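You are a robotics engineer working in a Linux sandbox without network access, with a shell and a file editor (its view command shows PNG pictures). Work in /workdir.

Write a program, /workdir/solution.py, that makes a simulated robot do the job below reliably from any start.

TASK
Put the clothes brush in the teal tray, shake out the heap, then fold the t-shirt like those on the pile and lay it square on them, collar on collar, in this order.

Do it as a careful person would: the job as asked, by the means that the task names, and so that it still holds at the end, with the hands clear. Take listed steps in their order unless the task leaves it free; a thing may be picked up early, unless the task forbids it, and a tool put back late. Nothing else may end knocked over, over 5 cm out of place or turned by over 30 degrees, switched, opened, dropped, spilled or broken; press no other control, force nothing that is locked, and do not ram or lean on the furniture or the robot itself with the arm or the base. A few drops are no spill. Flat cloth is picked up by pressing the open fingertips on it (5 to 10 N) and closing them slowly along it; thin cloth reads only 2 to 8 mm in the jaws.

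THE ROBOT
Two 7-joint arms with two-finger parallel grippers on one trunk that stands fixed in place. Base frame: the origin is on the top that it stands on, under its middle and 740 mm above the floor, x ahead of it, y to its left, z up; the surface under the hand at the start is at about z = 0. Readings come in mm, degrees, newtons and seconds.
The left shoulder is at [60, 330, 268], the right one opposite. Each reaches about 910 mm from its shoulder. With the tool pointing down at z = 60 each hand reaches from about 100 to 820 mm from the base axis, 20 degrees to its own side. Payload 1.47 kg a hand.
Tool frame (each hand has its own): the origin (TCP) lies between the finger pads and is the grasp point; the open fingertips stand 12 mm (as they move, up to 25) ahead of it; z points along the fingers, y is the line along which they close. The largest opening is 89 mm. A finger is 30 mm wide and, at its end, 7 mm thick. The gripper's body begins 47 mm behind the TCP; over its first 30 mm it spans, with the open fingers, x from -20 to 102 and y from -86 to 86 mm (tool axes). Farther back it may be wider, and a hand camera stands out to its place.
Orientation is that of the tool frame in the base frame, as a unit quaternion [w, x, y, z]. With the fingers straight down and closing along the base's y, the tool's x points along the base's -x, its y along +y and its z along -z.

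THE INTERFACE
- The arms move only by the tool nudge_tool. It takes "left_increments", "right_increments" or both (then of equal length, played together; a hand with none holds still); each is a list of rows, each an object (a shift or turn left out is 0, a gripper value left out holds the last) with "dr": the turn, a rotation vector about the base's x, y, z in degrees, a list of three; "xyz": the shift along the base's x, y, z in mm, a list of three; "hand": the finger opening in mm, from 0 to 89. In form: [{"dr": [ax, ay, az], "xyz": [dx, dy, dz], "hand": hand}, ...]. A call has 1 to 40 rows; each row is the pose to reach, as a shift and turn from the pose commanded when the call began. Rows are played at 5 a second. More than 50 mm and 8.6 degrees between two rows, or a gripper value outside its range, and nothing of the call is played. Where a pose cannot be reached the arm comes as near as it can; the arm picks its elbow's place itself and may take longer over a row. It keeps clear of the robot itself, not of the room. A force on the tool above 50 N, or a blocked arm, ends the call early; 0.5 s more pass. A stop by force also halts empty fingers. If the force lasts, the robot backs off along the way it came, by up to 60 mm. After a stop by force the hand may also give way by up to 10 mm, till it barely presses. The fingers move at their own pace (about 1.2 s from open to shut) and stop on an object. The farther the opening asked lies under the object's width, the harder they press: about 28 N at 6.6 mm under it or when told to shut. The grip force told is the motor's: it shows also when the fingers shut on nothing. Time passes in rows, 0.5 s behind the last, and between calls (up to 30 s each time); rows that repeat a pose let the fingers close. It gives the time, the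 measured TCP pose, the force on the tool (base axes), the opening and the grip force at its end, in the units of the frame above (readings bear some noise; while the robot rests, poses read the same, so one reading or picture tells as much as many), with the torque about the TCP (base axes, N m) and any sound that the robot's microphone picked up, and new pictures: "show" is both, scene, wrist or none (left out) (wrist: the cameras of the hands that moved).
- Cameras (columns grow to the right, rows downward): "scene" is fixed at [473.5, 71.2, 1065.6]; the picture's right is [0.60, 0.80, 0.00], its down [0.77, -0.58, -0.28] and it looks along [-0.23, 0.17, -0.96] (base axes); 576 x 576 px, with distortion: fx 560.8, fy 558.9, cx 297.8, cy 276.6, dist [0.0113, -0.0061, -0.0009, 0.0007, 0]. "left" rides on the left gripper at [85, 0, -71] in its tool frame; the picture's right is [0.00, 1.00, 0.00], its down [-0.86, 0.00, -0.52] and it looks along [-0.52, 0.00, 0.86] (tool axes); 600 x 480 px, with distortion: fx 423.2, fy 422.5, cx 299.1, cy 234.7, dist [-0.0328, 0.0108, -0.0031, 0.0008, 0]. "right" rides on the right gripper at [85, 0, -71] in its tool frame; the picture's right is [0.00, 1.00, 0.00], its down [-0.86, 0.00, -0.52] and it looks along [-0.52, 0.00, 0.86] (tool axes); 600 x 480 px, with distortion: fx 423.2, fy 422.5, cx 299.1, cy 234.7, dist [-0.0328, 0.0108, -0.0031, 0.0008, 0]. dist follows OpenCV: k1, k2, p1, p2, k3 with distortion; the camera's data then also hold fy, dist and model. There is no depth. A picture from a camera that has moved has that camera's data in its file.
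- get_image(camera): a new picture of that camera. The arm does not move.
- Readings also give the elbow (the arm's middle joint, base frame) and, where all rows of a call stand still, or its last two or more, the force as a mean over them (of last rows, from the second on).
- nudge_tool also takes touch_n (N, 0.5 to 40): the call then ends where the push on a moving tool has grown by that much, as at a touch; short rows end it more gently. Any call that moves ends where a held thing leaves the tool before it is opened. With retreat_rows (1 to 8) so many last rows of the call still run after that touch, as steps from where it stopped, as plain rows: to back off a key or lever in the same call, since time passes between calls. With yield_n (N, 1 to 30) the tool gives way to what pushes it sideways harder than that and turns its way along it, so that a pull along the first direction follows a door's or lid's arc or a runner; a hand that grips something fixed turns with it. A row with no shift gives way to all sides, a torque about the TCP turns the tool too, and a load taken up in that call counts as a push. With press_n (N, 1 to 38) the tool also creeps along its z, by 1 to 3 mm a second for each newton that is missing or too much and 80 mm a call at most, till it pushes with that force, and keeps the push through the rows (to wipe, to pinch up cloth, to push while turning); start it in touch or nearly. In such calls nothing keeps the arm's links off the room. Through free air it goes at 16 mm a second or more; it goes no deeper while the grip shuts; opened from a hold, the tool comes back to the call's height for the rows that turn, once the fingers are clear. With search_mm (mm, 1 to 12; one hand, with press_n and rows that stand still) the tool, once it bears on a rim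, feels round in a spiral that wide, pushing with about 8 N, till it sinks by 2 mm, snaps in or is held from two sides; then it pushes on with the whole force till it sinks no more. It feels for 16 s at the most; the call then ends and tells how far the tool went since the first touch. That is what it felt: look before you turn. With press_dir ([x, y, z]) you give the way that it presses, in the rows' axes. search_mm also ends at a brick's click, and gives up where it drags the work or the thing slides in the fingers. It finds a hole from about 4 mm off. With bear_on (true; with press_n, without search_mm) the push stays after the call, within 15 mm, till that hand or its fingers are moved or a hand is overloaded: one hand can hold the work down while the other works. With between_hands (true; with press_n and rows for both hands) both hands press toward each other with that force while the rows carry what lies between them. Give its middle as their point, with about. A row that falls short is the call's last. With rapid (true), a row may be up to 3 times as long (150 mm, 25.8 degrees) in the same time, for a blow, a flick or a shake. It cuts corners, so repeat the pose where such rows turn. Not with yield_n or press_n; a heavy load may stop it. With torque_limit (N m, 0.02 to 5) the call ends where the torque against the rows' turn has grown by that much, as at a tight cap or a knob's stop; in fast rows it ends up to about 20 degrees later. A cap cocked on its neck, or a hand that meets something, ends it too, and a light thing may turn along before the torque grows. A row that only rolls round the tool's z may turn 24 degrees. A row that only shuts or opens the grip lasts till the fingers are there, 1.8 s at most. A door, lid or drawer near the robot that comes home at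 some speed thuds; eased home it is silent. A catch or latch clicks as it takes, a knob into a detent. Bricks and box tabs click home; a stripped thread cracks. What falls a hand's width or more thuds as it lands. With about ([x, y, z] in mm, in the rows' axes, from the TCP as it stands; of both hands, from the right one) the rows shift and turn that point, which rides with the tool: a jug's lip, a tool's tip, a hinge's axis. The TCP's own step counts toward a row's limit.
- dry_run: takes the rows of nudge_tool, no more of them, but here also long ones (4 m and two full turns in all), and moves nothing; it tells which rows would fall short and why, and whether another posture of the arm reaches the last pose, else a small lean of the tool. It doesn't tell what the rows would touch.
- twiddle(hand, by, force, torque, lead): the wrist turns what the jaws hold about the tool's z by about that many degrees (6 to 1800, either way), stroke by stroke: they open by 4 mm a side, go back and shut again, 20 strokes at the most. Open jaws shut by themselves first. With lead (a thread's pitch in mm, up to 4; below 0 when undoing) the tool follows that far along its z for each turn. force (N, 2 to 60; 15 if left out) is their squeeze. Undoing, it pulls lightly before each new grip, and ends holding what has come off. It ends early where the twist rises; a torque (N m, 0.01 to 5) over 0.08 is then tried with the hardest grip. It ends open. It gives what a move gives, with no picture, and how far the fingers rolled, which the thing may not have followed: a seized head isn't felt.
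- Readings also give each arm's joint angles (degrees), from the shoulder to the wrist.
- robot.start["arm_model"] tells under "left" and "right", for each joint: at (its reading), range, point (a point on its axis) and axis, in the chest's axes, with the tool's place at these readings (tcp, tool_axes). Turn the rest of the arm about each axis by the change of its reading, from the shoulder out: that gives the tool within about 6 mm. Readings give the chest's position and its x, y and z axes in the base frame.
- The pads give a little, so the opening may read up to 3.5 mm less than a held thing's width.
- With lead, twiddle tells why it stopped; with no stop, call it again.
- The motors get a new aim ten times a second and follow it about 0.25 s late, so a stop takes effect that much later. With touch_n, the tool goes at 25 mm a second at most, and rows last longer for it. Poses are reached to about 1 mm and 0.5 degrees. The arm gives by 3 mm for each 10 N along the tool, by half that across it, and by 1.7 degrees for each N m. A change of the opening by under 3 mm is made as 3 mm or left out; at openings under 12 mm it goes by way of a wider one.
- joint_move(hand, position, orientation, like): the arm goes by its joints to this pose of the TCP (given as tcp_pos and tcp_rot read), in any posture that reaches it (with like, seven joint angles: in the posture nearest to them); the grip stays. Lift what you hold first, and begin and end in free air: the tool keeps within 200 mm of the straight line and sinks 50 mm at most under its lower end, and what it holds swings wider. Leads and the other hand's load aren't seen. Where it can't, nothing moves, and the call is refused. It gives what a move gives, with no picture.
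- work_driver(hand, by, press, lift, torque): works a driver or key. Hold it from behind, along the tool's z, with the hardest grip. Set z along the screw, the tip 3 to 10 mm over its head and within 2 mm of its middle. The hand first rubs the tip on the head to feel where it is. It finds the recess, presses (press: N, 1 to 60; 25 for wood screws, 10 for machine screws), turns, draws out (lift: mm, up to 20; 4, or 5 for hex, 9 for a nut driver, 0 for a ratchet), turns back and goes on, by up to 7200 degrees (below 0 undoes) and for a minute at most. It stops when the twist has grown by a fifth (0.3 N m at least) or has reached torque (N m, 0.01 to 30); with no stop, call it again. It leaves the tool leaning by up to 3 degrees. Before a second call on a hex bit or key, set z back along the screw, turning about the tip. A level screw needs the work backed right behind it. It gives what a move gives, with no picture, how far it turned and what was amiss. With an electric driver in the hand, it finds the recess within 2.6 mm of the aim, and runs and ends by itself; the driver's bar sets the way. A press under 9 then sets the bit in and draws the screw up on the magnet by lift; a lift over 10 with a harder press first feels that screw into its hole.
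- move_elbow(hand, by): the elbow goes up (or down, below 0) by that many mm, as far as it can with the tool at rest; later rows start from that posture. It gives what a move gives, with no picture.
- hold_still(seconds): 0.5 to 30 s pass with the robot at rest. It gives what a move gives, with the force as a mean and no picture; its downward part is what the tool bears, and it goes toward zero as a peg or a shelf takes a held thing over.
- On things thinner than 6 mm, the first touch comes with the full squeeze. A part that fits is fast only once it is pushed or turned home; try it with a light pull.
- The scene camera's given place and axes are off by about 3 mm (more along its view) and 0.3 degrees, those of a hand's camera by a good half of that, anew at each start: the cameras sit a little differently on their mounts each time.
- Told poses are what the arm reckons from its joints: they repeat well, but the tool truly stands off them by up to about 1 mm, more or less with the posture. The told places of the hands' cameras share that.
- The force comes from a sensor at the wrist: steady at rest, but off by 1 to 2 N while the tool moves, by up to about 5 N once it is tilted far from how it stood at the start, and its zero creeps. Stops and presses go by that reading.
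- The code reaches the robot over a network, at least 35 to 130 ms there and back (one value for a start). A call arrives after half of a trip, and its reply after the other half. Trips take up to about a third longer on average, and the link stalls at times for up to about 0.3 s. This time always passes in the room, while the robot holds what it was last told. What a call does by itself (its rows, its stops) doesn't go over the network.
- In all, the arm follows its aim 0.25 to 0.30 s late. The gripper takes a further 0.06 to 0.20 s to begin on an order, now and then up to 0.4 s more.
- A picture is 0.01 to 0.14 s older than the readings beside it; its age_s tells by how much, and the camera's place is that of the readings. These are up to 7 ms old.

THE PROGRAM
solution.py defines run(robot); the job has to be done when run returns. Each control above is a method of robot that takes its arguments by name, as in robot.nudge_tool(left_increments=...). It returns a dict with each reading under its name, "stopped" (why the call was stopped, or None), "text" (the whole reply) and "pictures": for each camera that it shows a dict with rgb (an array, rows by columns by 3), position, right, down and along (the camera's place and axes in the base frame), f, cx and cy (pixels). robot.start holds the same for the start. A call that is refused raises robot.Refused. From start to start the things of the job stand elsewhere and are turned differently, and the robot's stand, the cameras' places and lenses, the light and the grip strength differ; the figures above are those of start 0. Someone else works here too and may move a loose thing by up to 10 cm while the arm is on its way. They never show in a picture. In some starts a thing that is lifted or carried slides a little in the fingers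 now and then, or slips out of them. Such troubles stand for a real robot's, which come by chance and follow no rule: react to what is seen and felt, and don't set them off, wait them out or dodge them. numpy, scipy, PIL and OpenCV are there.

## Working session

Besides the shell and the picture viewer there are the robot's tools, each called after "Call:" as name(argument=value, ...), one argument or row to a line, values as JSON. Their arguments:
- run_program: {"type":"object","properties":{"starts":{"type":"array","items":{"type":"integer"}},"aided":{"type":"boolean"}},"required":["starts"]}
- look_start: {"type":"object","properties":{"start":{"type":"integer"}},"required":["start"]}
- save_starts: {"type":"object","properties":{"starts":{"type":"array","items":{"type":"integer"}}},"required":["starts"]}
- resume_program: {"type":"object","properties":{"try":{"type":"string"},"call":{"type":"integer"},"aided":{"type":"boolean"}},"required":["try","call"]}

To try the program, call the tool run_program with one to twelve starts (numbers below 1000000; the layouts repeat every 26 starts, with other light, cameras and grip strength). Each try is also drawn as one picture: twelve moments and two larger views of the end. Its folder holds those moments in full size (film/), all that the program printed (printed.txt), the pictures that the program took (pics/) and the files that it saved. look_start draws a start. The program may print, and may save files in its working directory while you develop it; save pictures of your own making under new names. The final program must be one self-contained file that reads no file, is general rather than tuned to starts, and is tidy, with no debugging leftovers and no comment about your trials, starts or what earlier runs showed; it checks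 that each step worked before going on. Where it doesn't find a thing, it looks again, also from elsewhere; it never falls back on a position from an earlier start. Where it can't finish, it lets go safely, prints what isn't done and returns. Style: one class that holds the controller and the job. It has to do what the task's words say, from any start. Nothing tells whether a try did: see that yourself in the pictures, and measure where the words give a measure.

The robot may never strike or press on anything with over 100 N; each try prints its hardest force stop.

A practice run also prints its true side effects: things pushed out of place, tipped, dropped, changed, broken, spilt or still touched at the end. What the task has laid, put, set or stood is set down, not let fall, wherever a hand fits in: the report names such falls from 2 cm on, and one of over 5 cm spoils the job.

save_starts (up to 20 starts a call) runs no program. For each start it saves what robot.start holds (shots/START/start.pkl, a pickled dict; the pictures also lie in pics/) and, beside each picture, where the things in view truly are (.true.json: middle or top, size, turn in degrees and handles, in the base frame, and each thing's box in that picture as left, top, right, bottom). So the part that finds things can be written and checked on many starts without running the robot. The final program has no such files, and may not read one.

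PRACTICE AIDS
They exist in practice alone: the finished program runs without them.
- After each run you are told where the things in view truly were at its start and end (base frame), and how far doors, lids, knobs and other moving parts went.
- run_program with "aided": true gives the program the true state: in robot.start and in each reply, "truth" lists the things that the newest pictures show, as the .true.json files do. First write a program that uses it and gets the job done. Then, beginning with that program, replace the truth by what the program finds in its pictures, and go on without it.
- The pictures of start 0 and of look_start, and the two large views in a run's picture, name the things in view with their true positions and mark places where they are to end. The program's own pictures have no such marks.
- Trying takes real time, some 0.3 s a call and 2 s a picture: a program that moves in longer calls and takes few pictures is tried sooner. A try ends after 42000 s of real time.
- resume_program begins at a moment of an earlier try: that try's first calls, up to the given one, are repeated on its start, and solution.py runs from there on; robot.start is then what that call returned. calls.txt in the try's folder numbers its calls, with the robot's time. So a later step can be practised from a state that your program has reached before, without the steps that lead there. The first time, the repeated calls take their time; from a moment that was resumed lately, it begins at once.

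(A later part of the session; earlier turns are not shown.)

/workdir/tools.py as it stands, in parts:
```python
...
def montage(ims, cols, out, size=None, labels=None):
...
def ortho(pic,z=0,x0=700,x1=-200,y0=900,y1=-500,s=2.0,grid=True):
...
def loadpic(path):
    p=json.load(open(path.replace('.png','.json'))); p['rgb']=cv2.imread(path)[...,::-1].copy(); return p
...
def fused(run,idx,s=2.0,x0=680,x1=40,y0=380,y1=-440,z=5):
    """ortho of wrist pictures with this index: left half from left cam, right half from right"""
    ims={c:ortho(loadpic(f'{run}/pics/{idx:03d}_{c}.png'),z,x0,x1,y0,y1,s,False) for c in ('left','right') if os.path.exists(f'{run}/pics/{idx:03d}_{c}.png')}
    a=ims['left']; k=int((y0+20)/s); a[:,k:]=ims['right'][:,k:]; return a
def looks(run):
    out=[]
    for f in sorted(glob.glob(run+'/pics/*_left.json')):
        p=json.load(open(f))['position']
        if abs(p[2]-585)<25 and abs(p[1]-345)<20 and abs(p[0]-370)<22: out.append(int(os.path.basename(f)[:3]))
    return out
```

```bash
cd /workdir && python3 -c "
from tools import *
ims=[];lab=[]
for s in [0,2,3,7,1,11,5,9,4,6,10,13]:
    run=f'runs/005_start{s}'
    L=looks(run)
    print(s,L)
    if len(L)>1:
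        ims.append(fused(run,L[1],s=2.2)); lab.append(s)
montage(ims,4,'tmp/m.png',labels=lab)
"; cat runs/005_start2/log.txt | cut -c1-220
```

```text
0 [7, 30, 43, 52]
2 [6, 29, 40, 53]
3 [7, 29]
7 [6, 29, 40, 49]
1 [6, 30, 42, 51]
11 [7, 27, 38]
5 [6, 28]
9 [6, 27]
4 [6, 27, 41, 50]
6 [6, 29, 38]
10 [6, 30, 41, 50]
13 []
#0 [0.0/0] across 1 press 0 edge False | l [355.5, 533.4, 361.7] o88.9 g0 F[0.0, 0.0, 0.0] r [384.8, 75.3, 345.8] o88.9 g0 F[0.0, 0.0, 0.0] 
   truth 1 [[417.0, 99.0, 4.0], [460.0, 57.0, 2.0], [427.0, -77.0, 1.0], [371.0, 48.0, 1.0]] [438.0, 18.0, 68.0] 0.16 113.0
   truth 2 [[417.0, 99.0, 4.0], [460.0, 57.0, 2.0], [427.0, -77.0, 1.0], [371.0, 48.0, 1.0]] [438.0, 18.0, 68.0] 0.16 113.0
   truth 3 [[417.0, 99.0, 4.0], [460.0, 57.0, 2.0], [427.0, -77.0, 1.0], [371.0, 48.0, 1.0]] [438.0, 18.0, 68.0] 0.16 113.0
#3 [8.1/26] brush | l [509.5, 260.4, 35.7] o33.9 g23 F[0.0, 0.2, 0.4] r [419.6, -150.1, 360.1] o88.9 g0 F[-0.3, -0.2, 0.3] 
   truth 4 [[417.0, 99.0, 4.0], [460.0, 57.0, 2.0], [427.0, -77.0, 1.0], [371.0, 48.0, 1.0]] [438.0, 18.0, 68.0] 0.16 113.0
#4 [13.7/47] tray | l [431.4, 640.4, 200.2] o45.8 g0 F[0.1, 0.1, 0.5] r [419.6, -150.1, 360.1] o88.9 g0 F[-0.3, -0.1, 0.3] 
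   truth 5 [[417.0, 99.0, 4.0], [460.0, 57.0, 2.0], [427.0, -77.0, 1.0], [371.0, 48.0, 1.0]] [438.0, 18.0, 68.0] 0.16 113.0
#5 [15.7/55] look | l [369.0, 259.8, 519.2] o88.9 g0 F[-0.4, -0.2, 0.5] r [370.0, -300.2, 520.1] o88.9 g0 F[-0.3, -0.3, 0.3] 
   truth 6 [[417.0, 99.0, 3.0], [461.0, 56.0, 1.0], [425.0, -87.0, 1.0], [370.0, 47.0, 1.0]] [433.0, 15.0, 58.0] 0.17 92.0
#6 [21.4/204] grab | l [369.6, 330.0, 419.8] o88.9 g0 F[0.3, -0.5, 0.2] r [441.4, 43.2, 85.4] o4.5 g28 F[-0.1, -0.1, 0.9] 
   truth 7 [[345.0, 105.0, 152.0], [402.0, 91.0, 175.0], [359.0, 30.0, 412.0], [364.0, 46.0, 308.0]] [375.0, 33.0, 535.0] 0.09 585.0
#7 [25.3/356] hang | l [369.4, 429.6, 400.0] o88.9 g0 F[0.0, -0.4, 0.0] r [390.5, 59.8, 580.5] o4.5 g28 F[0.0, -0.2, -0.6] 
   truth 8 [[323.0, 1.0, 2.0], [406.0, -24.0, 1.0], [343.0, -367.0, 18.0], [322.0, -179.0, 1.0]] [367.0, -364.0, 147.0] 0.25 183.0
#8 [29.8/507] tail laid | l [368.9, 200.1, 420.2] o88.9 g0 F[0.1, -0.2, 0.1] r [390.3, -330.4, 181.9] o4.5 g28 F[-0.3, 0.3, -0.3] 
#8 [29.8/507] tail [316.  10.] [ 0.36 -0.93] | l [368.9, 200.1, 420.2] o88.9 g0 F[0.1, -0.2, 0.1] r [390.3, -330.4, 181.9] o4.5 g28 F[-0.3, 0.3, -0.3] 
   truth 9 [[322.0, -1.0, 2.0], [406.0, -24.0, 1.0], [345.0, -369.0, 17.0], [322.0, -180.0, 1.0]] [367.0, -365.0, 147.0] 0.25 183.0
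#9 [32.5/607] down | l [321.9, -4.6, 25.8] o44.8 g0 F[-0.8, 0.8, 5.0] r [390.2, -330.4, 181.9] o4.5 g28 F[-0.2, 0.2, -0.4] 
   truth 10 [[324.0, -7.0, 1.0], [401.0, -24.0, 1.0], [345.0, -369.0, 17.0], [322.0, -180.0, 1.0]] [367.0, -365.0, 147.0] 0.24 183.0
#10 [34.8/702] closed | l [323.0, -5.0, 26.9] o5.9 g19 F[0.3, -0.4, 6.7] r [390.2, -330.4, 181.9] o4.5 g28 F[-0.1, 0.2, -0.4] 
   truth 11 [[323.0, -6.0, 174.0], [386.0, -7.0, 2.0], [361.0, -361.0, 3.0], [303.0, -156.0, 1.0]] [380.0, -378.0, 28.0] 0.25 195.0
#11 [36.5/770] swap | l [321.5, -3.5, 200.3] o5.9 g18 F[0.1, -0.4, -0.2] r [389.9, -330.4, 182.9] o59.5 g0 F[-0.2, 0.3, -0.1] 
   truth 12 [[402.0, -74.0, 662.0], [436.0, -22.0, 419.0], [410.0, -56.0, 179.0], [336.0, -35.0, 335.0]] [362.0, -164.0, 247.0] 0.09 692.0
#12 [40.8/902] hang | l [389.7, -59.1, 680.1] o5.6 g18 F[-0.5, 0.0, -1.4] r [369.9, -429.6, 400.5] o88.9 g0 F[-0.1, 0.0, 0.0] 
   truth 13 [[391.0, 268.0, 191.0], [397.0, 139.0, 2.0], [396.0, -108.0, 1.0], [338.0, 67.0, 1.0]] [362.0, -109.0, 8.0] 0.28 212.0
#13 [45.4/1029] tail laid | l [389.9, 269.8, 217.9] o5.6 g18 F[0.2, -0.2, -0.3] r [370.5, -260.5, 420.2] o88.9 g0 F[-0.3, 0.2, -0.1] 
#13 [45.4/1029] tail [ 412. -146.] [0.2  0.98] | l [389.9, 269.8, 217.9] o5.6 g18 F[0.2, -0.2, -0.3] r [370.5, -260.5, 420.2] o88.9 g0 F[-0.3, 0.2, -0.1] 
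   truth 14 [[391.0, 268.0, 191.0], [397.0, 139.0, 2.0], [400.0, -107.0, 1.0], [338.0, 67.0, 1.0]] [363.0, -111.0, 4.0] 0.28 211.0
#14 [48.1/1106] down | l [389.9, 269.8, 217.9] o5.6 g17 F[0.1, -0.2, -0.6] r [416.6, -131.5, 26.7] o45.1 g1 F[-0.4, -1.4, 5.5] 
   truth 15 [[391.0, 268.0, 191.0], [397.0, 139.0, 2.0], [410.0, -106.0, 1.0], [337.0, 66.0, 1.0]] [385.0, -112.0, 2.0] 0.26 212.0
#15 [50.5/1189] closed | l [389.9, 269.8, 217.9] o5.6 g18 F[0.1, -0.2, -0.3] r [417.9, -131.1, 28.3] o5.6 g18 F[1.1, -0.8, 7.2] 
   truth 16 [[401.0, 187.0, 493.0], [407.0, 60.0, 239.0], [390.0, -226.0, 489.0], [357.0, -82.0, 246.0]] [379.0, -240.0, 477.0] 0.19 520.0
#16 [53.7/1306] up 447.7402894856026 | l [400.2, 189.0, 520.1] o5.6 g18 F[-0.2, -0.4, -0.3] r [399.6, -249.6, 519.8] o5.2 g17 F[0.0, 0.2, -0.5] 
   truth 17 [[400.0, 204.0, 493.0], [408.0, 63.0, 245.0], [390.0, -243.0, 488.0], [363.0, -75.0, 260.0]] [379.0, -254.0, 475.0] 0.18 521.0
#17 [54.7/1359] stretch 473 0.0 | l [399.5, 206.0, 519.7] o5.6 g18 F[0.0, -0.4, -0.1] r [399.6, -267.0, 520.4] o5.2 g17 F[-0.1, 0.2, -0.4] 
   truth 18 [[400.0, 217.0, 492.0], [410.0, 63.0, 251.0], [391.0, -255.0, 488.0], [362.0, -67.0, 274.0]] [379.0, -262.0, 474.0] 0.16 521.0
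#18 [56.3/1417] stretch 498 0.5 | l [399.7, 218.0, 519.4] o5.6 g18 F[-0.1, -0.9, 0.1] r [400.5, -278.6, 520.7] o5.2 g17 F[-0.3, 0.7, -0.2] 
   truth 19 [[400.0, 229.0, 493.0], [417.0, 63.0, 260.0], [391.0, -267.0, 486.0], [361.0, -54.0, 294.0]] [374.0, -267.0, 473.0] 0.16 521.0
#19 [57.2/1443] stretch 523 1.3 | l [399.1, 230.9, 519.6] o5.6 g18 F[0.2, -1.6, 0.0] r [400.0, -291.1, 519.7] o5.2 g17 F[-0.1, 1.7, -0.3] 
   truth 20 [[400.0, 241.0, 492.0], [415.0, 60.0, 270.0], [390.0, -277.0, 486.0], [363.0, -48.0, 309.0]] [380.0, -271.0, 472.0] 0.16 521.0
#20 [58.0/1468] stretch 548 3.9 | l [399.0, 242.6, 519.5] o5.6 g18 F[0.4, -4.3, -0.3] r [399.6, -302.3, 520.6] o5.2 g17 F[-0.1, 4.1, -0.2] 
   truth 21 [[300.0, 237.0, 493.0], [369.0, 62.0, 274.0], [290.0, -275.0, 485.0], [287.0, -48.0, 297.0]] [279.0, -269.0, 472.0] 0.19 519.0
#21 [61.7/1583] shaken | l [298.9, 238.3, 519.8] o5.6 g18 F[0.3, -2.7, -0.1] r [299.6, -298.6, 519.9] o5.2 g16 F[0.0, 2.2, -0.5] 
   truth 22 [[590.0, 219.0, 8.0], [412.0, 66.0, 2.0], [574.0, -274.0, 8.0], [392.0, -48.0, 2.0]] [560.0, -266.0, 25.0] 0.47 36.0
#22 [67.2/1734] laid | l [584.2, 238.9, 129.7] o50.4 g0 F[0.1, -0.1, -0.3] r [584.8, -298.9, 130.8] o49.7 g0 F[-0.8, 0.1, -0.3] 
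   truth 23 [[590.0, 219.0, 8.0], [412.0, 66.0, 2.0], [574.0, -274.0, 8.0], [392.0, -48.0, 2.0]] [560.0, -266.0, 25.0] 0.47 36.0
#23 [68.8/1741] look | l [369.8, 259.5, 519.4] o88.9 g0 F[0.4, 0.4, 0.6] r [369.7, -299.7, 519.5] o88.5 g0 F[-0.1, -0.2, -1.0] 
#23 [68.8/1741] targets [[407.0, -50.0], [572.0, -259.0]] | l [369.8, 259.5, 519.4] o88.9 g0 F[0.4, 0.4, 0.6] r [369.7, -299.7, 519.5] o88.5 g0 F[-0.1, -0.2, -1.0] 
   truth 24 [[590.0, 219.0, 8.0], [412.0, 66.0, 2.0], [567.0, -275.0, 6.0], [393.0, -48.0, 2.0]] [566.0, -265.0, 26.0] 0.47 32.0
#24 [72.0/1784] down | l [406.7, -50.0, 25.7] o45.5 g0 F[-0.6, 0.7, 3.5] r [575.4, -257.0, 29.7] o45.5 g2 F[0.5, 1.8, 8.4] 
   truth 25 [[597.0, 213.0, 8.0], [411.0, 65.0, 2.0], [578.0, -265.0, 6.0], [403.0, -45.0, 3.0]] [577.0, -255.0, 40.0] 0.45 41.0
#25 [77.9/2084] SHORT right [ 572. -259.   25. -231.    0.    0.] | l [408.9, -49.6, 27.0] o5.9 g3 F[0.7, 0.9, 7.1] r [576.0, -257.3, 32.2] o8.0 g27 F[1.6, 1.2, 9.1] 
#25 [77.9/2084] closed | l [408.9, -49.6, 27.0] o5.9 g3 F[0.7, 0.9, 7.1] r [576.0, -257.3, 32.2] o8.0 g27 F[1.6, 1.2, 9.1] 
   truth 26 [[404.0, 131.0, 172.0], [327.0, -135.0, 176.0], [393.0, -167.0, 527.0], [401.0, 105.0, 536.0]] [398.0, -160.0, 561.0] 0.14 562.0
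#26 [81.0/2209] SHORT right [ 400. -158.  560. -270.    2.    1.] | l [399.9, 98.7, 560.4] o3.5 g27 F[-0.1, -0.3, -0.2] r [395.9, -160.0, 553.2] o7.7 g26 F[0.0, -0.2, -0.6] 
#26 [81.0/2209] up 266.85688175723567 | l [399.9, 98.7, 560.4] o3.5 g27 F[-0.1, -0.3, -0.2] r [395.9, -160.0, 553.2] o7.7 g26 F[0.0, -0.2, -0.6] 
   truth 27 [[444.0, 104.0, 176.0], [347.0, -164.0, 182.0], [398.0, -183.0, 535.0], [401.0, 122.0, 536.0]] [403.0, -176.0, 568.0] 0.12 568.0
#27 [82.0/2245] stretch 292 0.9 | l [399.5, 115.6, 560.2] o3.5 g28 F[0.0, -1.3, -0.2] r [400.7, -176.0, 560.6] o7.7 g26 F[-0.1, 0.7, -0.4] 
   truth 28 [[437.0, 105.0, 179.0], [355.0, -179.0, 179.0], [397.0, -194.0, 534.0], [400.0, 134.0, 536.0]] [398.0, -177.0, 569.0] 0.12 569.0
#28 [82.9/2274] stretch 317 3.4 | l [399.5, 126.7, 559.8] o3.5 g28 F[-0.1, -3.3, -0.5] r [400.3, -187.2, 560.0] o7.7 g26 F[-0.1, 3.5, -0.2] 
   truth 29 [[401.0, 97.0, 188.0], [301.0, -174.0, 173.0], [297.0, -191.0, 535.0], [299.0, 130.0, 536.0]] [299.0, -174.0, 569.0] 0.15 570.0
#29 [86.3/2394] shaken | l [299.9, 122.4, 559.9] o3.5 g28 F[0.1, -2.6, 0.0] r [300.4, -183.4, 560.3] o7.3 g26 F[0.2, 1.9, -0.5] 
   truth 30 [[344.0, 103.0, 1.0], [299.0, -200.0, 2.0], [553.0, -190.0, 25.0], [575.0, 114.0, 21.0]] [590.0, -171.0, 49.0] 0.56 63.0
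#30 [92.2/2612] laid | l [585.0, 123.8, 130.4] o50.4 g0 F[0.2, -0.3, 0.0] r [585.0, -184.0, 130.7] o49.7 g0 F[-0.1, -0.3, 0.0] 
   truth 31 [[344.0, 103.0, 1.0], [299.0, -200.0, 2.0], [553.0, -190.0, 25.0], [576.0, 114.0, 21.0]] [590.0, -171.0, 49.0] 0.56 63.0
#31 [93.8/2632] look | l [369.2, 259.7, 519.7] o88.9 g0 F[-0.4, -0.3, -0.2] r [370.3, -300.2, 519.3] o88.5 g0 F[-0.1, 0.1, -0.8] 
#31 [93.8/2632] targets [[574.0, -14.0], [562.0, -181.0]] | l [369.2, 259.7, 519.7] o88.9 g0 F[-0.4, -0.3, -0.2] r [370.3, -300.2, 519.3] o88.5 g0 F[-0.1, 0.1, -0.8] 
   truth 32 [[344.0, 103.0, 1.0], [299.0, -200.0, 2.0], [548.0, -193.0, 18.0], [583.0, 112.0, 24.0]] [590.0, -168.0, 6.0] 0.57 48.0
#32 [96.9/2694] down | l [576.2, -14.4, 28.2] o45.5 g1 F[0.7, 0.0, 5.8] r [565.8, -181.2, 30.3] o45.8 g2 F[0.4, -1.5, 8.4] 
   truth 33 [[344.0, 103.0, 2.0], [298.0, -199.0, 2.0], [562.0, -193.0, 17.0], [586.0, 111.0, 29.0]] [577.0, -167.0, 6.0] 0.55 50.0
#33 [102.8/3047] SHORT right [ 562. -181.   25. -274.    0.    0.] | l [577.3, -14.8, 31.1] o6.3 g12 F[1.5, -0.3, 8.8] r [567.4, -180.4, 33.3] o9.4 g27 F[2.4, -0.2, 10.7] 
#33 [102.8/3047] closed | l [577.3, -14.8, 31.1] o6.3 g12 F[1.5, -0.3, 8.8] r [567.4, -180.4, 33.3] o9.4 g27 F[2.4, -0.2, 10.7] 
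   truth 34 [[357.0, 124.0, 232.0], [333.0, -158.0, 245.0], [392.0, -121.0, 535.0], [400.0, 144.0, 481.0]] [422.0, -104.0, 524.0] 0.15 569.0
#34 [105.8/3210] SHORT right [ 400. -109.  560. -270.    5.    3.] | l [399.7, 49.0, 559.7] o4.9 g28 F[-0.4, -0.3, -0.1] r [394.3, -109.4, 552.2] o9.1 g25 F[-0.2, -0.3, -0.8] 
#34 [105.8/3210] up 167.6778533378812 | l [399.7, 49.0, 559.7] o4.9 g28 F[-0.4, -0.3, -0.1] r [394.3, -109.4, 552.2] o9.1 g25 F[-0.2, -0.3, -0.8] 
   truth 35 [[359.0, 131.0, 229.0], [326.0, -175.0, 255.0], [397.0, -138.0, 543.0], [396.0, 150.0, 475.0]] [423.0, -94.0, 535.0] 0.17 576.0
#35 [106.6/3244] stretch 193 0.5 | l [399.1, 65.6, 559.7] o4.9 g28 F[-0.4, -1.0, -0.4] r [400.5, -125.9, 559.8] o9.1 g25 F[-0.4, 0.0, -0.8] 
   truth 36 [[382.0, 142.0, 228.0], [335.0, -161.0, 247.0], [397.0, -151.0, 543.0], [399.0, 163.0, 475.0]] [415.0, -83.0, 534.0] 0.15 576.0
#36 [107.5/3273] stretch 218 0.6 | l [399.9, 78.6, 559.4] o4.9 g28 F[-0.2, -1.1, -0.5] r [400.4, -138.8, 559.4] o9.1 g25 F[0.1, 0.1, -0.5] 
   truth 37 [[395.0, 143.0, 225.0], [354.0, -168.0, 242.0], [398.0, -164.0, 543.0], [402.0, 172.0, 473.0]] [412.0, -70.0, 531.0] 0.15 577.0
#37 [108.3/3301] stretch 243 1.5 | l [399.3, 90.1, 559.5] o4.9 g28 F[-0.7, -1.8, -0.5] r [400.8, -151.6, 560.1] o9.1 g26 F[0.2, 1.1, -0.6] 
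   truth 38 [[391.0, 145.0, 226.0], [364.0, -163.0, 238.0], [397.0, -177.0, 543.0], [397.0, 179.0, 471.0]] [422.0, -58.0, 539.0] 0.15 576.0
#38 [109.3/3333] stretch 268 2.2 | l [399.4, 103.3, 559.6] o4.9 g28 F[-0.1, -2.7, 0.1] r [400.3, -163.9, 559.9] o9.1 g25 F[-0.3, 1.8, 0.2] 
   truth 39 [[393.0, 150.0, 226.0], [364.0, -160.0, 236.0], [397.0, -187.0, 544.0], [396.0, 191.0, 471.0]] [434.0, -46.0, 540.0] 0.15 577.0
#39 [110.2/3362] stretch 293 3.5 | l [399.6, 114.7, 560.0] o4.9 g28 F[-0.5, -3.6, -0.2] r [399.8, -174.6, 560.0] o9.1 g25 F[-0.5, 3.3, -0.6] 
   truth 40 [[340.0, 150.0, 231.0], [326.0, -162.0, 235.0], [297.0, -183.0, 544.0], [272.0, 179.0, 471.0]] [340.0, -42.0, 516.0] 0.15 576.0
#40 [113.4/3470] shaken | l [299.5, 110.6, 559.9] o4.9 g28 F[0.2, -2.5, -0.3] r [300.3, -170.5, 559.8] o8.8 g25 F[-0.4, 1.8, 0.0] 
   truth 41 [[393.0, 151.0, 2.0], [388.0, -159.0, 4.0], [582.0, -191.0, 19.0], [574.0, 218.0, 8.0]] [633.0, -36.0, -21.0] 0.51 53.0
#41 [119.3/3646] laid | l [585.1, 111.1, 129.8] o50.4 g0 F[0.2, -0.2, 0.5] r [585.2, -171.4, 130.2] o49.7 g0 F[-0.3, -0.2, 0.0] 
   truth 42 [[393.0, 151.0, 2.0], [388.0, -159.0, 4.0], [582.0, -191.0, 19.0], [574.0, 218.0, 8.0]] [632.0, -36.0, -21.0] 0.51 53.0
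#42 [121.7/3665] look | l [370.0, 260.0, 519.4] o88.9 g0 F[-0.1, -0.1, 0.0] r [371.5, -299.6, 518.4] o88.9 g0 F[0.0, -0.2, 0.0] 
```

View /workdir/start0/pics/000_scene.png

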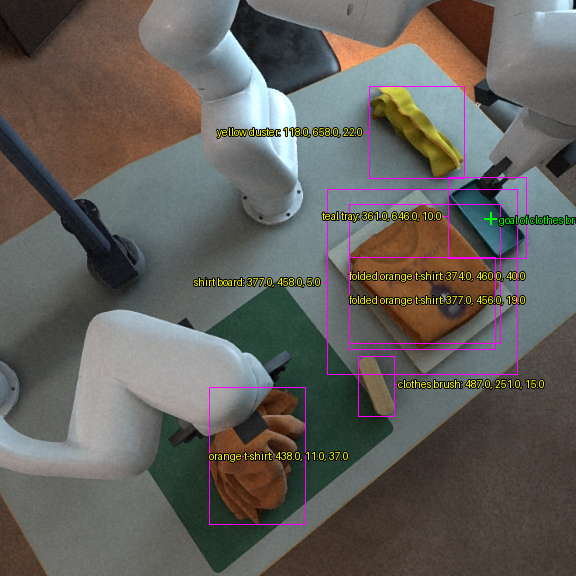

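View /workdir/tmp/m.png

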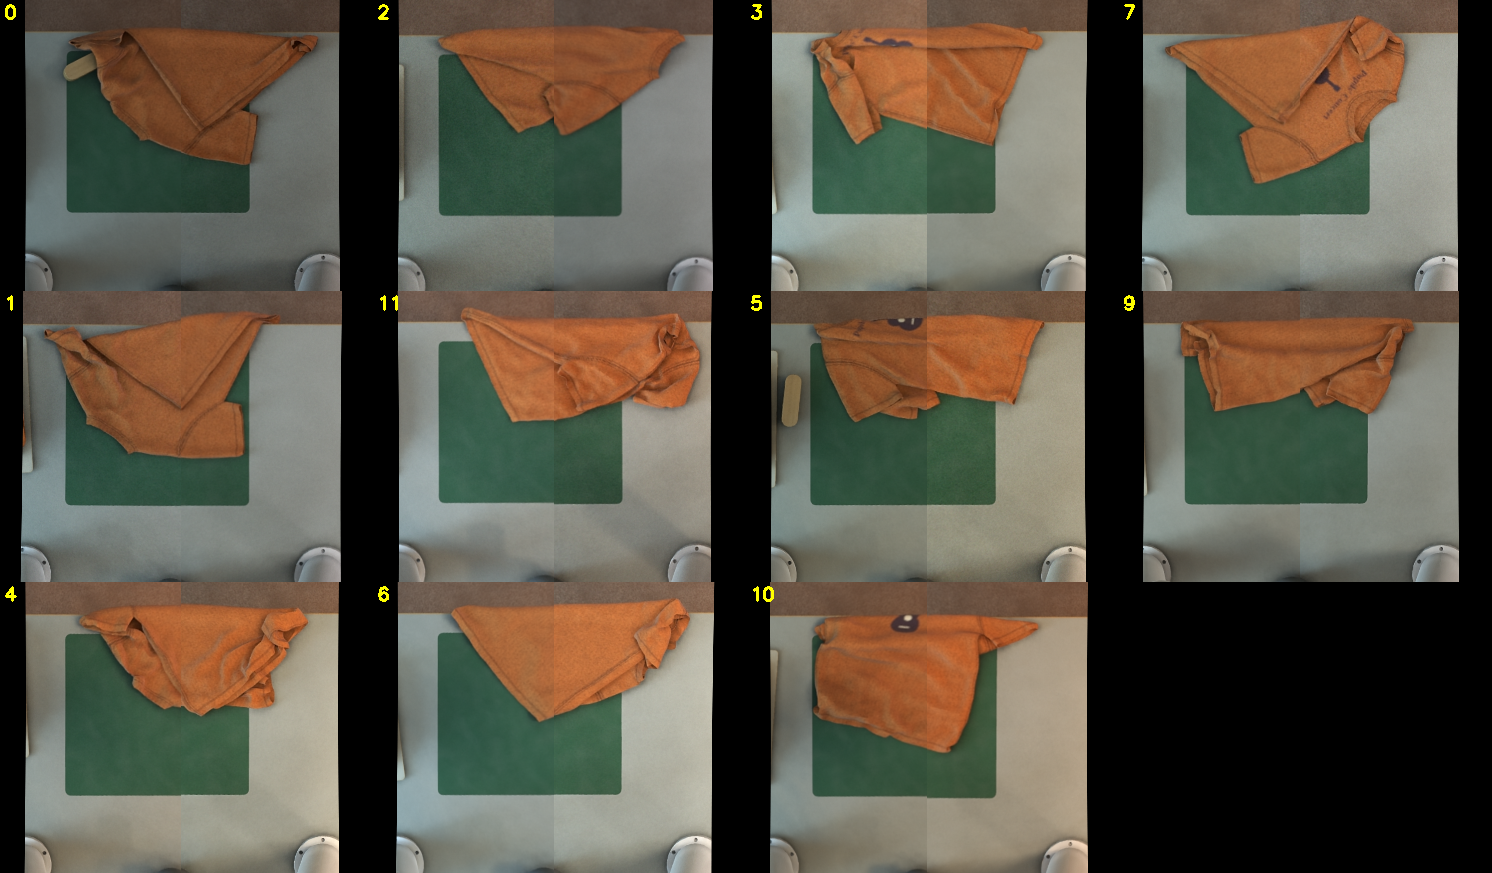

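```bash
cd /workdir && ls runs/005_start3/pics | grep png | tr '\n' ' '; grep -E "tail |closed|stretch" runs/005_start3/log.txt | cut -c1-60 | head -20; python3 -c "
from tools import *
ims=[];lab=[]
for s in [0,2,3,7,1,11,5,9,4,6,10]:
    run=f'runs/005_start{s}'
    for c,y in (('left',None),('right',None)):
        for f in sorted(glob.glob(run+'/pics/*_%s.json'%c)):
            p=json.load(open(f))['position']
            if abs(p[2]-491)<6 and ((c=='left' and abs(p[1]-285)<10) or (c=='right' and abs(p[1]+345)<10)):
                im=ortho(loadpic(f.replace('.json','.png')),5,600,180,260 if c=='left' else 180,-240 if c=='left' else -320,2.0,False); ims.append(im); lab.append('%d %s'%(s,c[0])); break
montage(ims,6,'tmp/m.png',labels=lab)
"
```

```text
000_left.png 000_right.png 000_scene.png 001_left.png 001_right.png 001_scene.png 002_left.png 002_right.png 007_left.png 007_right.png 007_scene.png 008_left.png 008_right.png 010_left.png 010_right.png 010_scene.png 011_left.png 011_right.png 011_scene.png 012_left.png 013_left.png 016_left.png 016_right.png 016_scene.png 017_left.png 017_right.png 017_scene.png 018_right.png 019_right.png 026_left.png 026_right.png 026_scene.png 029_left.png 029_right.png 029_scene.png #8 [35.5/717] tail laid | l [369.8, 201.3, 419.2] o88.8 g0 F
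#8 [35.5/717] tail [ 406. -122.] [-0.22 -0.97] | l [369.8, 2
#10 [45.0/1096] closed | l [402.6, -137.6, 28.7] o2.8 g28 F[
#13 [58.2/1506] tail laid | l [390.4, 270.2, 213.1] o2.8 g28
#13 [58.2/1506] tail [ 422. -116.] [-0.64  0.76] | l [390.4,
#15 [64.7/1698] closed | l [390.3, 270.3, 213.0] o2.8 g28 F[
#17 [69.0/1815] stretch 449 0.3 | l [399.7, 195.5, 515.7] o2
#18 [69.9/1839] stretch 474 1.5 | l [399.6, 207.9, 515.6] o2
#19 [70.8/1863] stretch 499 3.6 | l [399.6, 219.1, 515.5] o2
```

View /workdir/tmp/m.png

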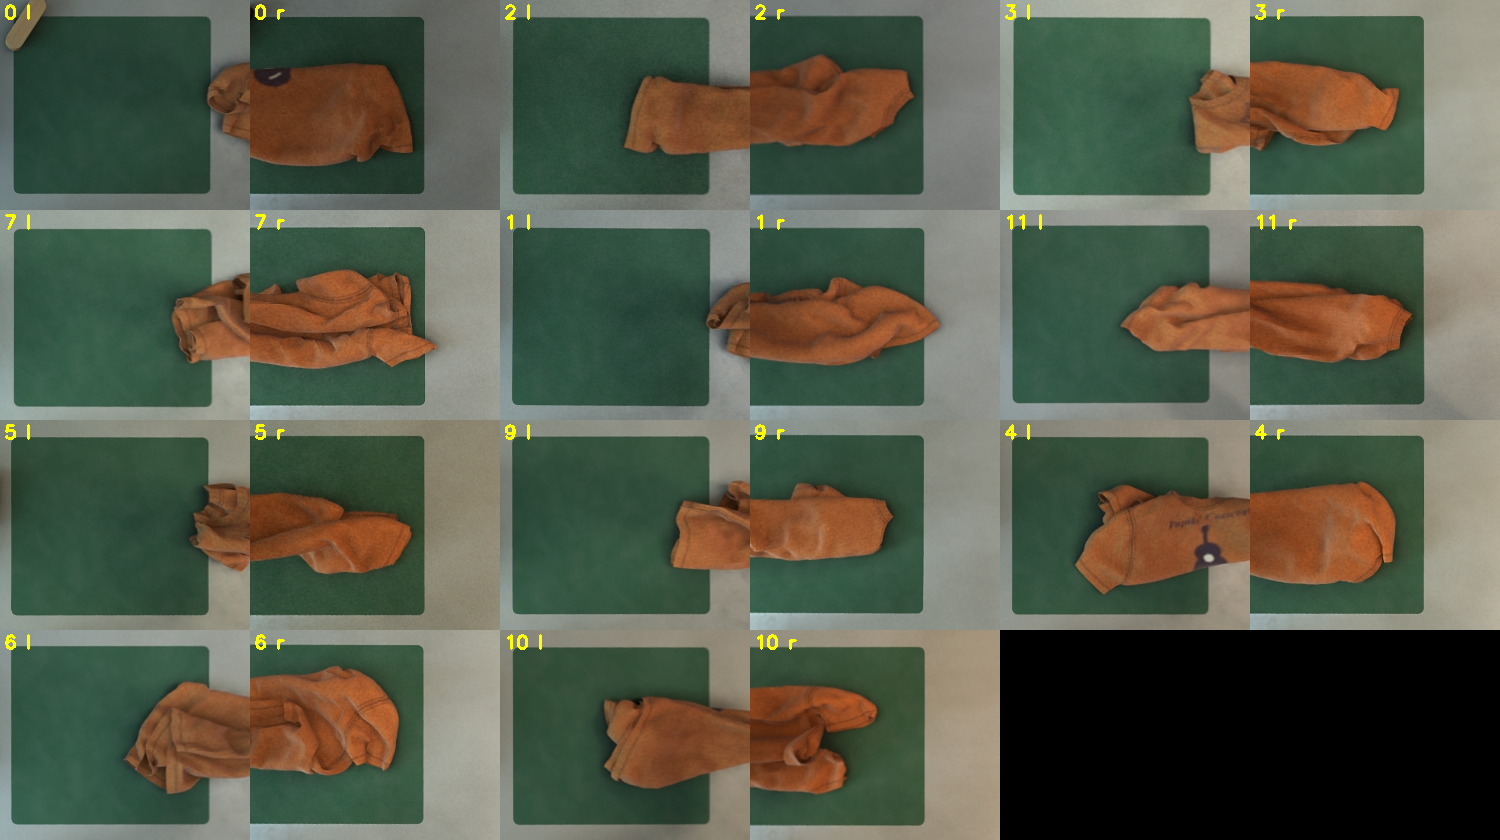

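```bash
cd /workdir && for s in 3 5 9 10 11 6; do echo == $s; grep -E "^#(8|13|9|14) .*tail \[|truth (7|8|12|13|16) " runs/005_start$s/log.txt | cut -c1-150; done
```

```text
== 3
   truth 7 [[373.0, 23.0, 350.0], [377.0, 88.0, 425.0], [440.0, 75.0, 299.0], [344.0, 79.0, 263.0]] [452.0, 134.0, 328.0] 0.12 583.0
   truth 8 [[320.0, -336.0, 2.0], [374.0, -297.0, 31.0], [426.0, -202.0, 1.0], [366.0, -212.0, 3.0]] [445.0, -144.0, 18.0] 0.19 185.0
#8 [35.5/717] tail [ 406. -122.] [-0.22 -0.97] | l [369.8, 201.3, 419.2] o88.8 g0 F[0.1, 0.0, 0.1] r [390.2, -329.0, 182.5] o6.8 g11 F[-0.1, 0.2, -0.5
   truth 12 [[398.0, -78.0, 195.0], [400.0, -120.0, 171.0], [415.0, -26.0, 390.0], [362.0, -35.0, 443.0]] [432.0, -74.0, 671.0] 0.09 675.0
   truth 13 [[394.0, -66.0, 2.0], [423.0, -115.0, 4.0], [343.0, 158.0, 13.0], [326.0, 140.0, 32.0]] [397.0, 303.0, 181.0] 0.28 200.0
#13 [58.2/1506] tail [ 422. -116.] [-0.64  0.76] | l [390.4, 270.2, 213.1] o2.8 g28 F[0.0, -0.5, -0.2] r [369.6, -260.2, 419.5] o88.8 g0 F[-0.1, -0.1,
   truth 16 [[385.0, -171.0, 194.0], [399.0, -247.0, 492.0], [412.0, 24.0, 256.0], [360.0, 83.0, 303.0]] [410.0, 207.0, 480.0] 0.19 513.0
== 5
   truth 7 [[376.0, 35.0, 356.0], [403.0, 88.0, 427.0], [464.0, 109.0, 305.0], [357.0, 75.0, 264.0]] [420.0, 156.0, 330.0] 0.12 586.0
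   truth 8 [[327.0, -342.0, 2.0], [404.0, -318.0, 31.0], [452.0, -206.0, 1.0], [305.0, -211.0, 1.0]] [444.0, -166.0, 5.0] 0.2 185.0
#8 [28.5/475] tail [ 412. -128.] [-0.23 -0.97] | l [369.7, 200.0, 420.0] o88.8 g0 F[-0.2, 0.2, -0.1] r [389.2, -330.2, 182.4] o8.0 g23 F[-0.7, 0.1, -0
   truth 12 [[378.0, -27.0, 207.0], [387.0, -66.0, 163.0], [468.0, -80.0, 365.0], [413.0, -82.0, 451.0]] [413.0, -75.0, 643.0] 0.09 675.0
   truth 13 [[344.0, -29.0, 2.0], [410.0, -111.0, 11.0], [404.0, 136.0, 1.0], [323.0, 221.0, 1.0]] [396.0, 264.0, 164.0] 0.26 206.0
#13 [48.0/1124] tail [ 378. -142.] [-0.22  0.98] | l [390.2, 270.0, 216.5] o3.2 g28 F[0.0, -0.3, 0.0] r [370.5, -261.0, 420.0] o88.8 g0 F[-0.6, 0.1, -
   truth 16 [[376.0, -242.0, 320.0], [405.0, -236.0, 473.0], [411.0, 39.0, 216.0], [384.0, 144.0, 278.0]] [405.0, 176.0, 468.0] 0.17 511.0
== 9
   truth 7 [[384.0, 16.0, 130.0], [431.0, 105.0, 231.0], [441.0, 150.0, 463.0], [466.0, 73.0, 305.0]] [401.0, 89.0, 567.0] 0.09 586.0
   truth 8 [[316.0, -150.0, 2.0], [427.0, -101.0, 10.0], [432.0, -246.0, 53.0], [471.0, -193.0, 31.0]] [397.0, -305.0, 160.0] 0.19 181.0
#8 [30.3/599] tail [332. -82.] [ 0.17 -0.99] | l [370.0, 199.7, 419.9] o88.8 g0 F[-0.4, 0.3, 0.1] r [390.9, -329.6, 182.0] o5.9 g19 F[0.0, -0.3, -0.1]
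   truth 12 [[382.0, -44.0, 531.0], [405.0, -32.0, 626.0], [481.0, -91.0, 274.0], [461.0, -37.0, 229.0]] [432.0, -139.0, 212.0] 0.1 682.0
   truth 13 [[348.0, 336.0, 52.0], [367.0, 314.0, 139.0], [441.0, 32.0, 1.0], [382.0, 11.0, 1.0]] [428.0, -85.0, 2.0] 0.27 213.0
#13 [46.8/1209] tail [ 410. -104.] [-0.14  0.99] | l [390.3, 270.3, 216.3] o3.5 g27 F[-0.3, 0.3, -0.2] r [369.6, -260.3, 420.0] o88.8 g0 F[-0.1, -0.2,
   truth 16 [[352.0, 181.0, 341.0], [371.0, 202.0, 443.0], [430.0, -107.0, 233.0], [345.0, -176.0, 310.0]] [398.0, -246.0, 485.0] 0.19 517.0
== 10
   truth 7 [[453.0, -59.0, 4.0], [410.0, -17.0, 2.0], [441.0, 110.0, 10.0], [499.0, -7.0, 1.0]] [437.0, 36.0, 57.0] 0.16 113.0
   truth 8 [[357.0, 28.0, 13.0], [459.0, 148.0, 196.0], [410.0, 63.0, 562.0], [407.0, 51.0, 43.0]] [487.0, 15.0, 306.0] 0.1 571.0
#9 [37.7/724] tail [454.  48.] [-0.58 -0.82] | l [370.0, 199.3, 419.9] o88.4 g0 F[0.3, 0.2, -0.1] r [388.8, -330.0, 178.1] o4.8 g2 F[-0.1, -0.1, -0.9]
   truth 12 [[426.0, 12.0, 2.0], [456.0, 0.0, 166.0], [398.0, -309.0, 24.0], [431.0, 9.0, 140.0]] [444.0, -91.0, 14.0] 0.2 200.0
   truth 13 [[431.0, -100.0, 444.0], [320.0, -117.0, 298.0], [403.0, -162.0, 270.0], [392.0, -99.0, 628.0]] [360.0, -96.0, 444.0] 0.12 679.0
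#14 [56.1/1497] tail [444. -74.] [-0.2   0.98] | l [389.1, 271.1, 214.4] o6.8 g18 F[0.1, -0.3, -0.4] r [368.0, -262.1, 414.9] o88.9 g0 F[0.1, -0.2, -0
   truth 16 [[378.0, 211.0, 5.0], [305.0, 0.0, 2.0], [446.0, -73.0, 20.0], [396.0, 242.0, 152.0]] [373.0, 138.0, 3.0] 0.27 214.0
== 11
   truth 7 [[388.0, 168.0, 136.0], [373.0, 60.0, 216.0], [363.0, -5.0, 434.0], [331.0, 96.0, 303.0]] [390.0, 41.0, 551.0] 0.08 581.0
   truth 8 [[365.0, 15.0, 5.0], [362.0, -117.0, 3.0], [342.0, -381.0, 43.0], [325.0, -190.0, 1.0]] [384.0, -355.0, 159.0] 0.24 182.0
#8 [33.5/746] tail [374.  14.] [-0.04 -1.  ] | l [369.9, 200.9, 419.8] o88.8 g0 F[0.0, -0.2, 0.1] r [390.0, -329.3, 182.6] o6.9 g11 F[0.1, 0.1, -0.4] 
   truth 12 [[390.0, -72.0, 652.0], [366.0, -26.0, 369.0], [422.0, -86.0, 114.0], [346.0, -40.0, 283.0]] [359.0, -179.0, 197.0] 0.1 673.0
   truth 13 [[389.0, 258.0, 189.0], [338.0, 133.0, 2.0], [403.0, -10.0, 1.0], [341.0, 42.0, 1.0]] [363.0, -137.0, 34.0] 0.27 211.0
#13 [56.0/1510] tail [ 394. -142.] [-0.23  0.97] | l [389.5, 272.0, 213.1] o3.3 g28 F[0.5, -0.2, -0.8] r [369.8, -259.6, 420.3] o88.8 g0 F[-0.2, 0.5, 
   truth 16 [[399.0, 174.0, 492.0], [427.0, 66.0, 221.0], [396.0, -299.0, 279.0], [367.0, -97.0, 271.0]] [400.0, -224.0, 505.0] 0.16 514.0
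== 6
   truth 7 [[348.0, 38.0, 2.0], [439.0, 56.0, 2.0], [449.0, -72.0, 1.0], [380.0, 118.0, 1.0]] [528.0, -33.0, 2.0] 0.17 97.0
   truth 8 [[345.0, 79.0, 264.0], [377.0, 23.0, 115.0], [409.0, 64.0, 165.0], [366.0, 94.0, 532.0]] [452.0, 59.0, 373.0] 0.12 570.0
#9 [31.0/645] tail [346.   6.] [ 0.03 -1.  ] | l [370.3, 201.5, 420.0] o88.8 g0 F[0.2, -0.1, 0.1] r [389.6, -330.1, 179.5] o6.0 g13 F[-0.3, 0.1, -0.3]
   truth 12 [[352.0, -71.0, 90.0], [333.0, -9.0, 171.0], [382.0, -28.0, 3.0], [431.0, -256.0, 26.0]] [398.0, -232.0, 2.0] 0.28 199.0
   truth 13 [[333.0, -104.0, 364.0], [388.0, -74.0, 652.0], [474.0, -22.0, 307.0], [340.0, -78.0, 145.0]] [495.0, -58.0, 216.0] 0.13 677.0
#14 [54.6/1421] tail [ 432. -116.] [-0.23  0.97] | l [388.4, 270.8, 213.8] o2.9 g24 F[-0.2, -0.2, -0.3] r [368.3, -260.6, 416.4] o88.8 g0 F[-0.2, 0.1,
   truth 16 [[448.0, 75.0, 38.0], [388.0, 257.0, 188.0], [387.0, 101.0, 1.0], [337.0, -116.0, 6.0]] [471.0, -13.0, 1.0] 0.34 217.0
```

```bash
cd /workdir
python3 -c "
from tools import *
import json
ims=[]
for s in (2,3):
    p=loadpic(f'runs/005_start{s}/pics/001_left.png')
    ims.append(ortho(p,50,600,180,700,280,0.8,False))
ims.append(cv2.imread('runs/005_start2/pics/001_left.png'))
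for s,k in ((7,2),(1,2),(0,2)):
    run=f'runs/005_start{s}'; ims.append(fused(run,looks(run)[k],s=1.2,x0=640,x1=100,y0=300,y1=-380))
montage(ims,3,'tmp/m.png')
"; cat runs/005_start2/pics/001_left.json | head -c 600; ls runs/005_start2 runs/005_start2/pics | head -30 | tr '\n' ' '
```

```text
{"position": [505.6, 520.0, 520.3], "right": [-0.0009, -1.0, 0.0014], "down": [-0.8566, 0.0015, 0.5161], "along": [-0.5161, -0.0007, -0.8566], "f": 423.2, "cx": 299.1, "cy": 234.7, "fy": 422.5, "dist": [-0.0328, 0.0108, -0.0031, 0.0008, 0], "model": "radial", "age_s": 0.128}runs/005_start2: calls.txt film film.png log.txt pics printed.txt solution.py text.txt  runs/005_start2/pics: 000_left.json 000_left.png 000_right.json 000_right.png 000_scene.json 000_scene.png 001_left.json 001_left.png 001_right.json 001_right.png 001_scene.json 001_scene.png 002_left.json 002_left.png 002_right.json 002_right.png 006_left.json 006_left.png 006_right.json 
```

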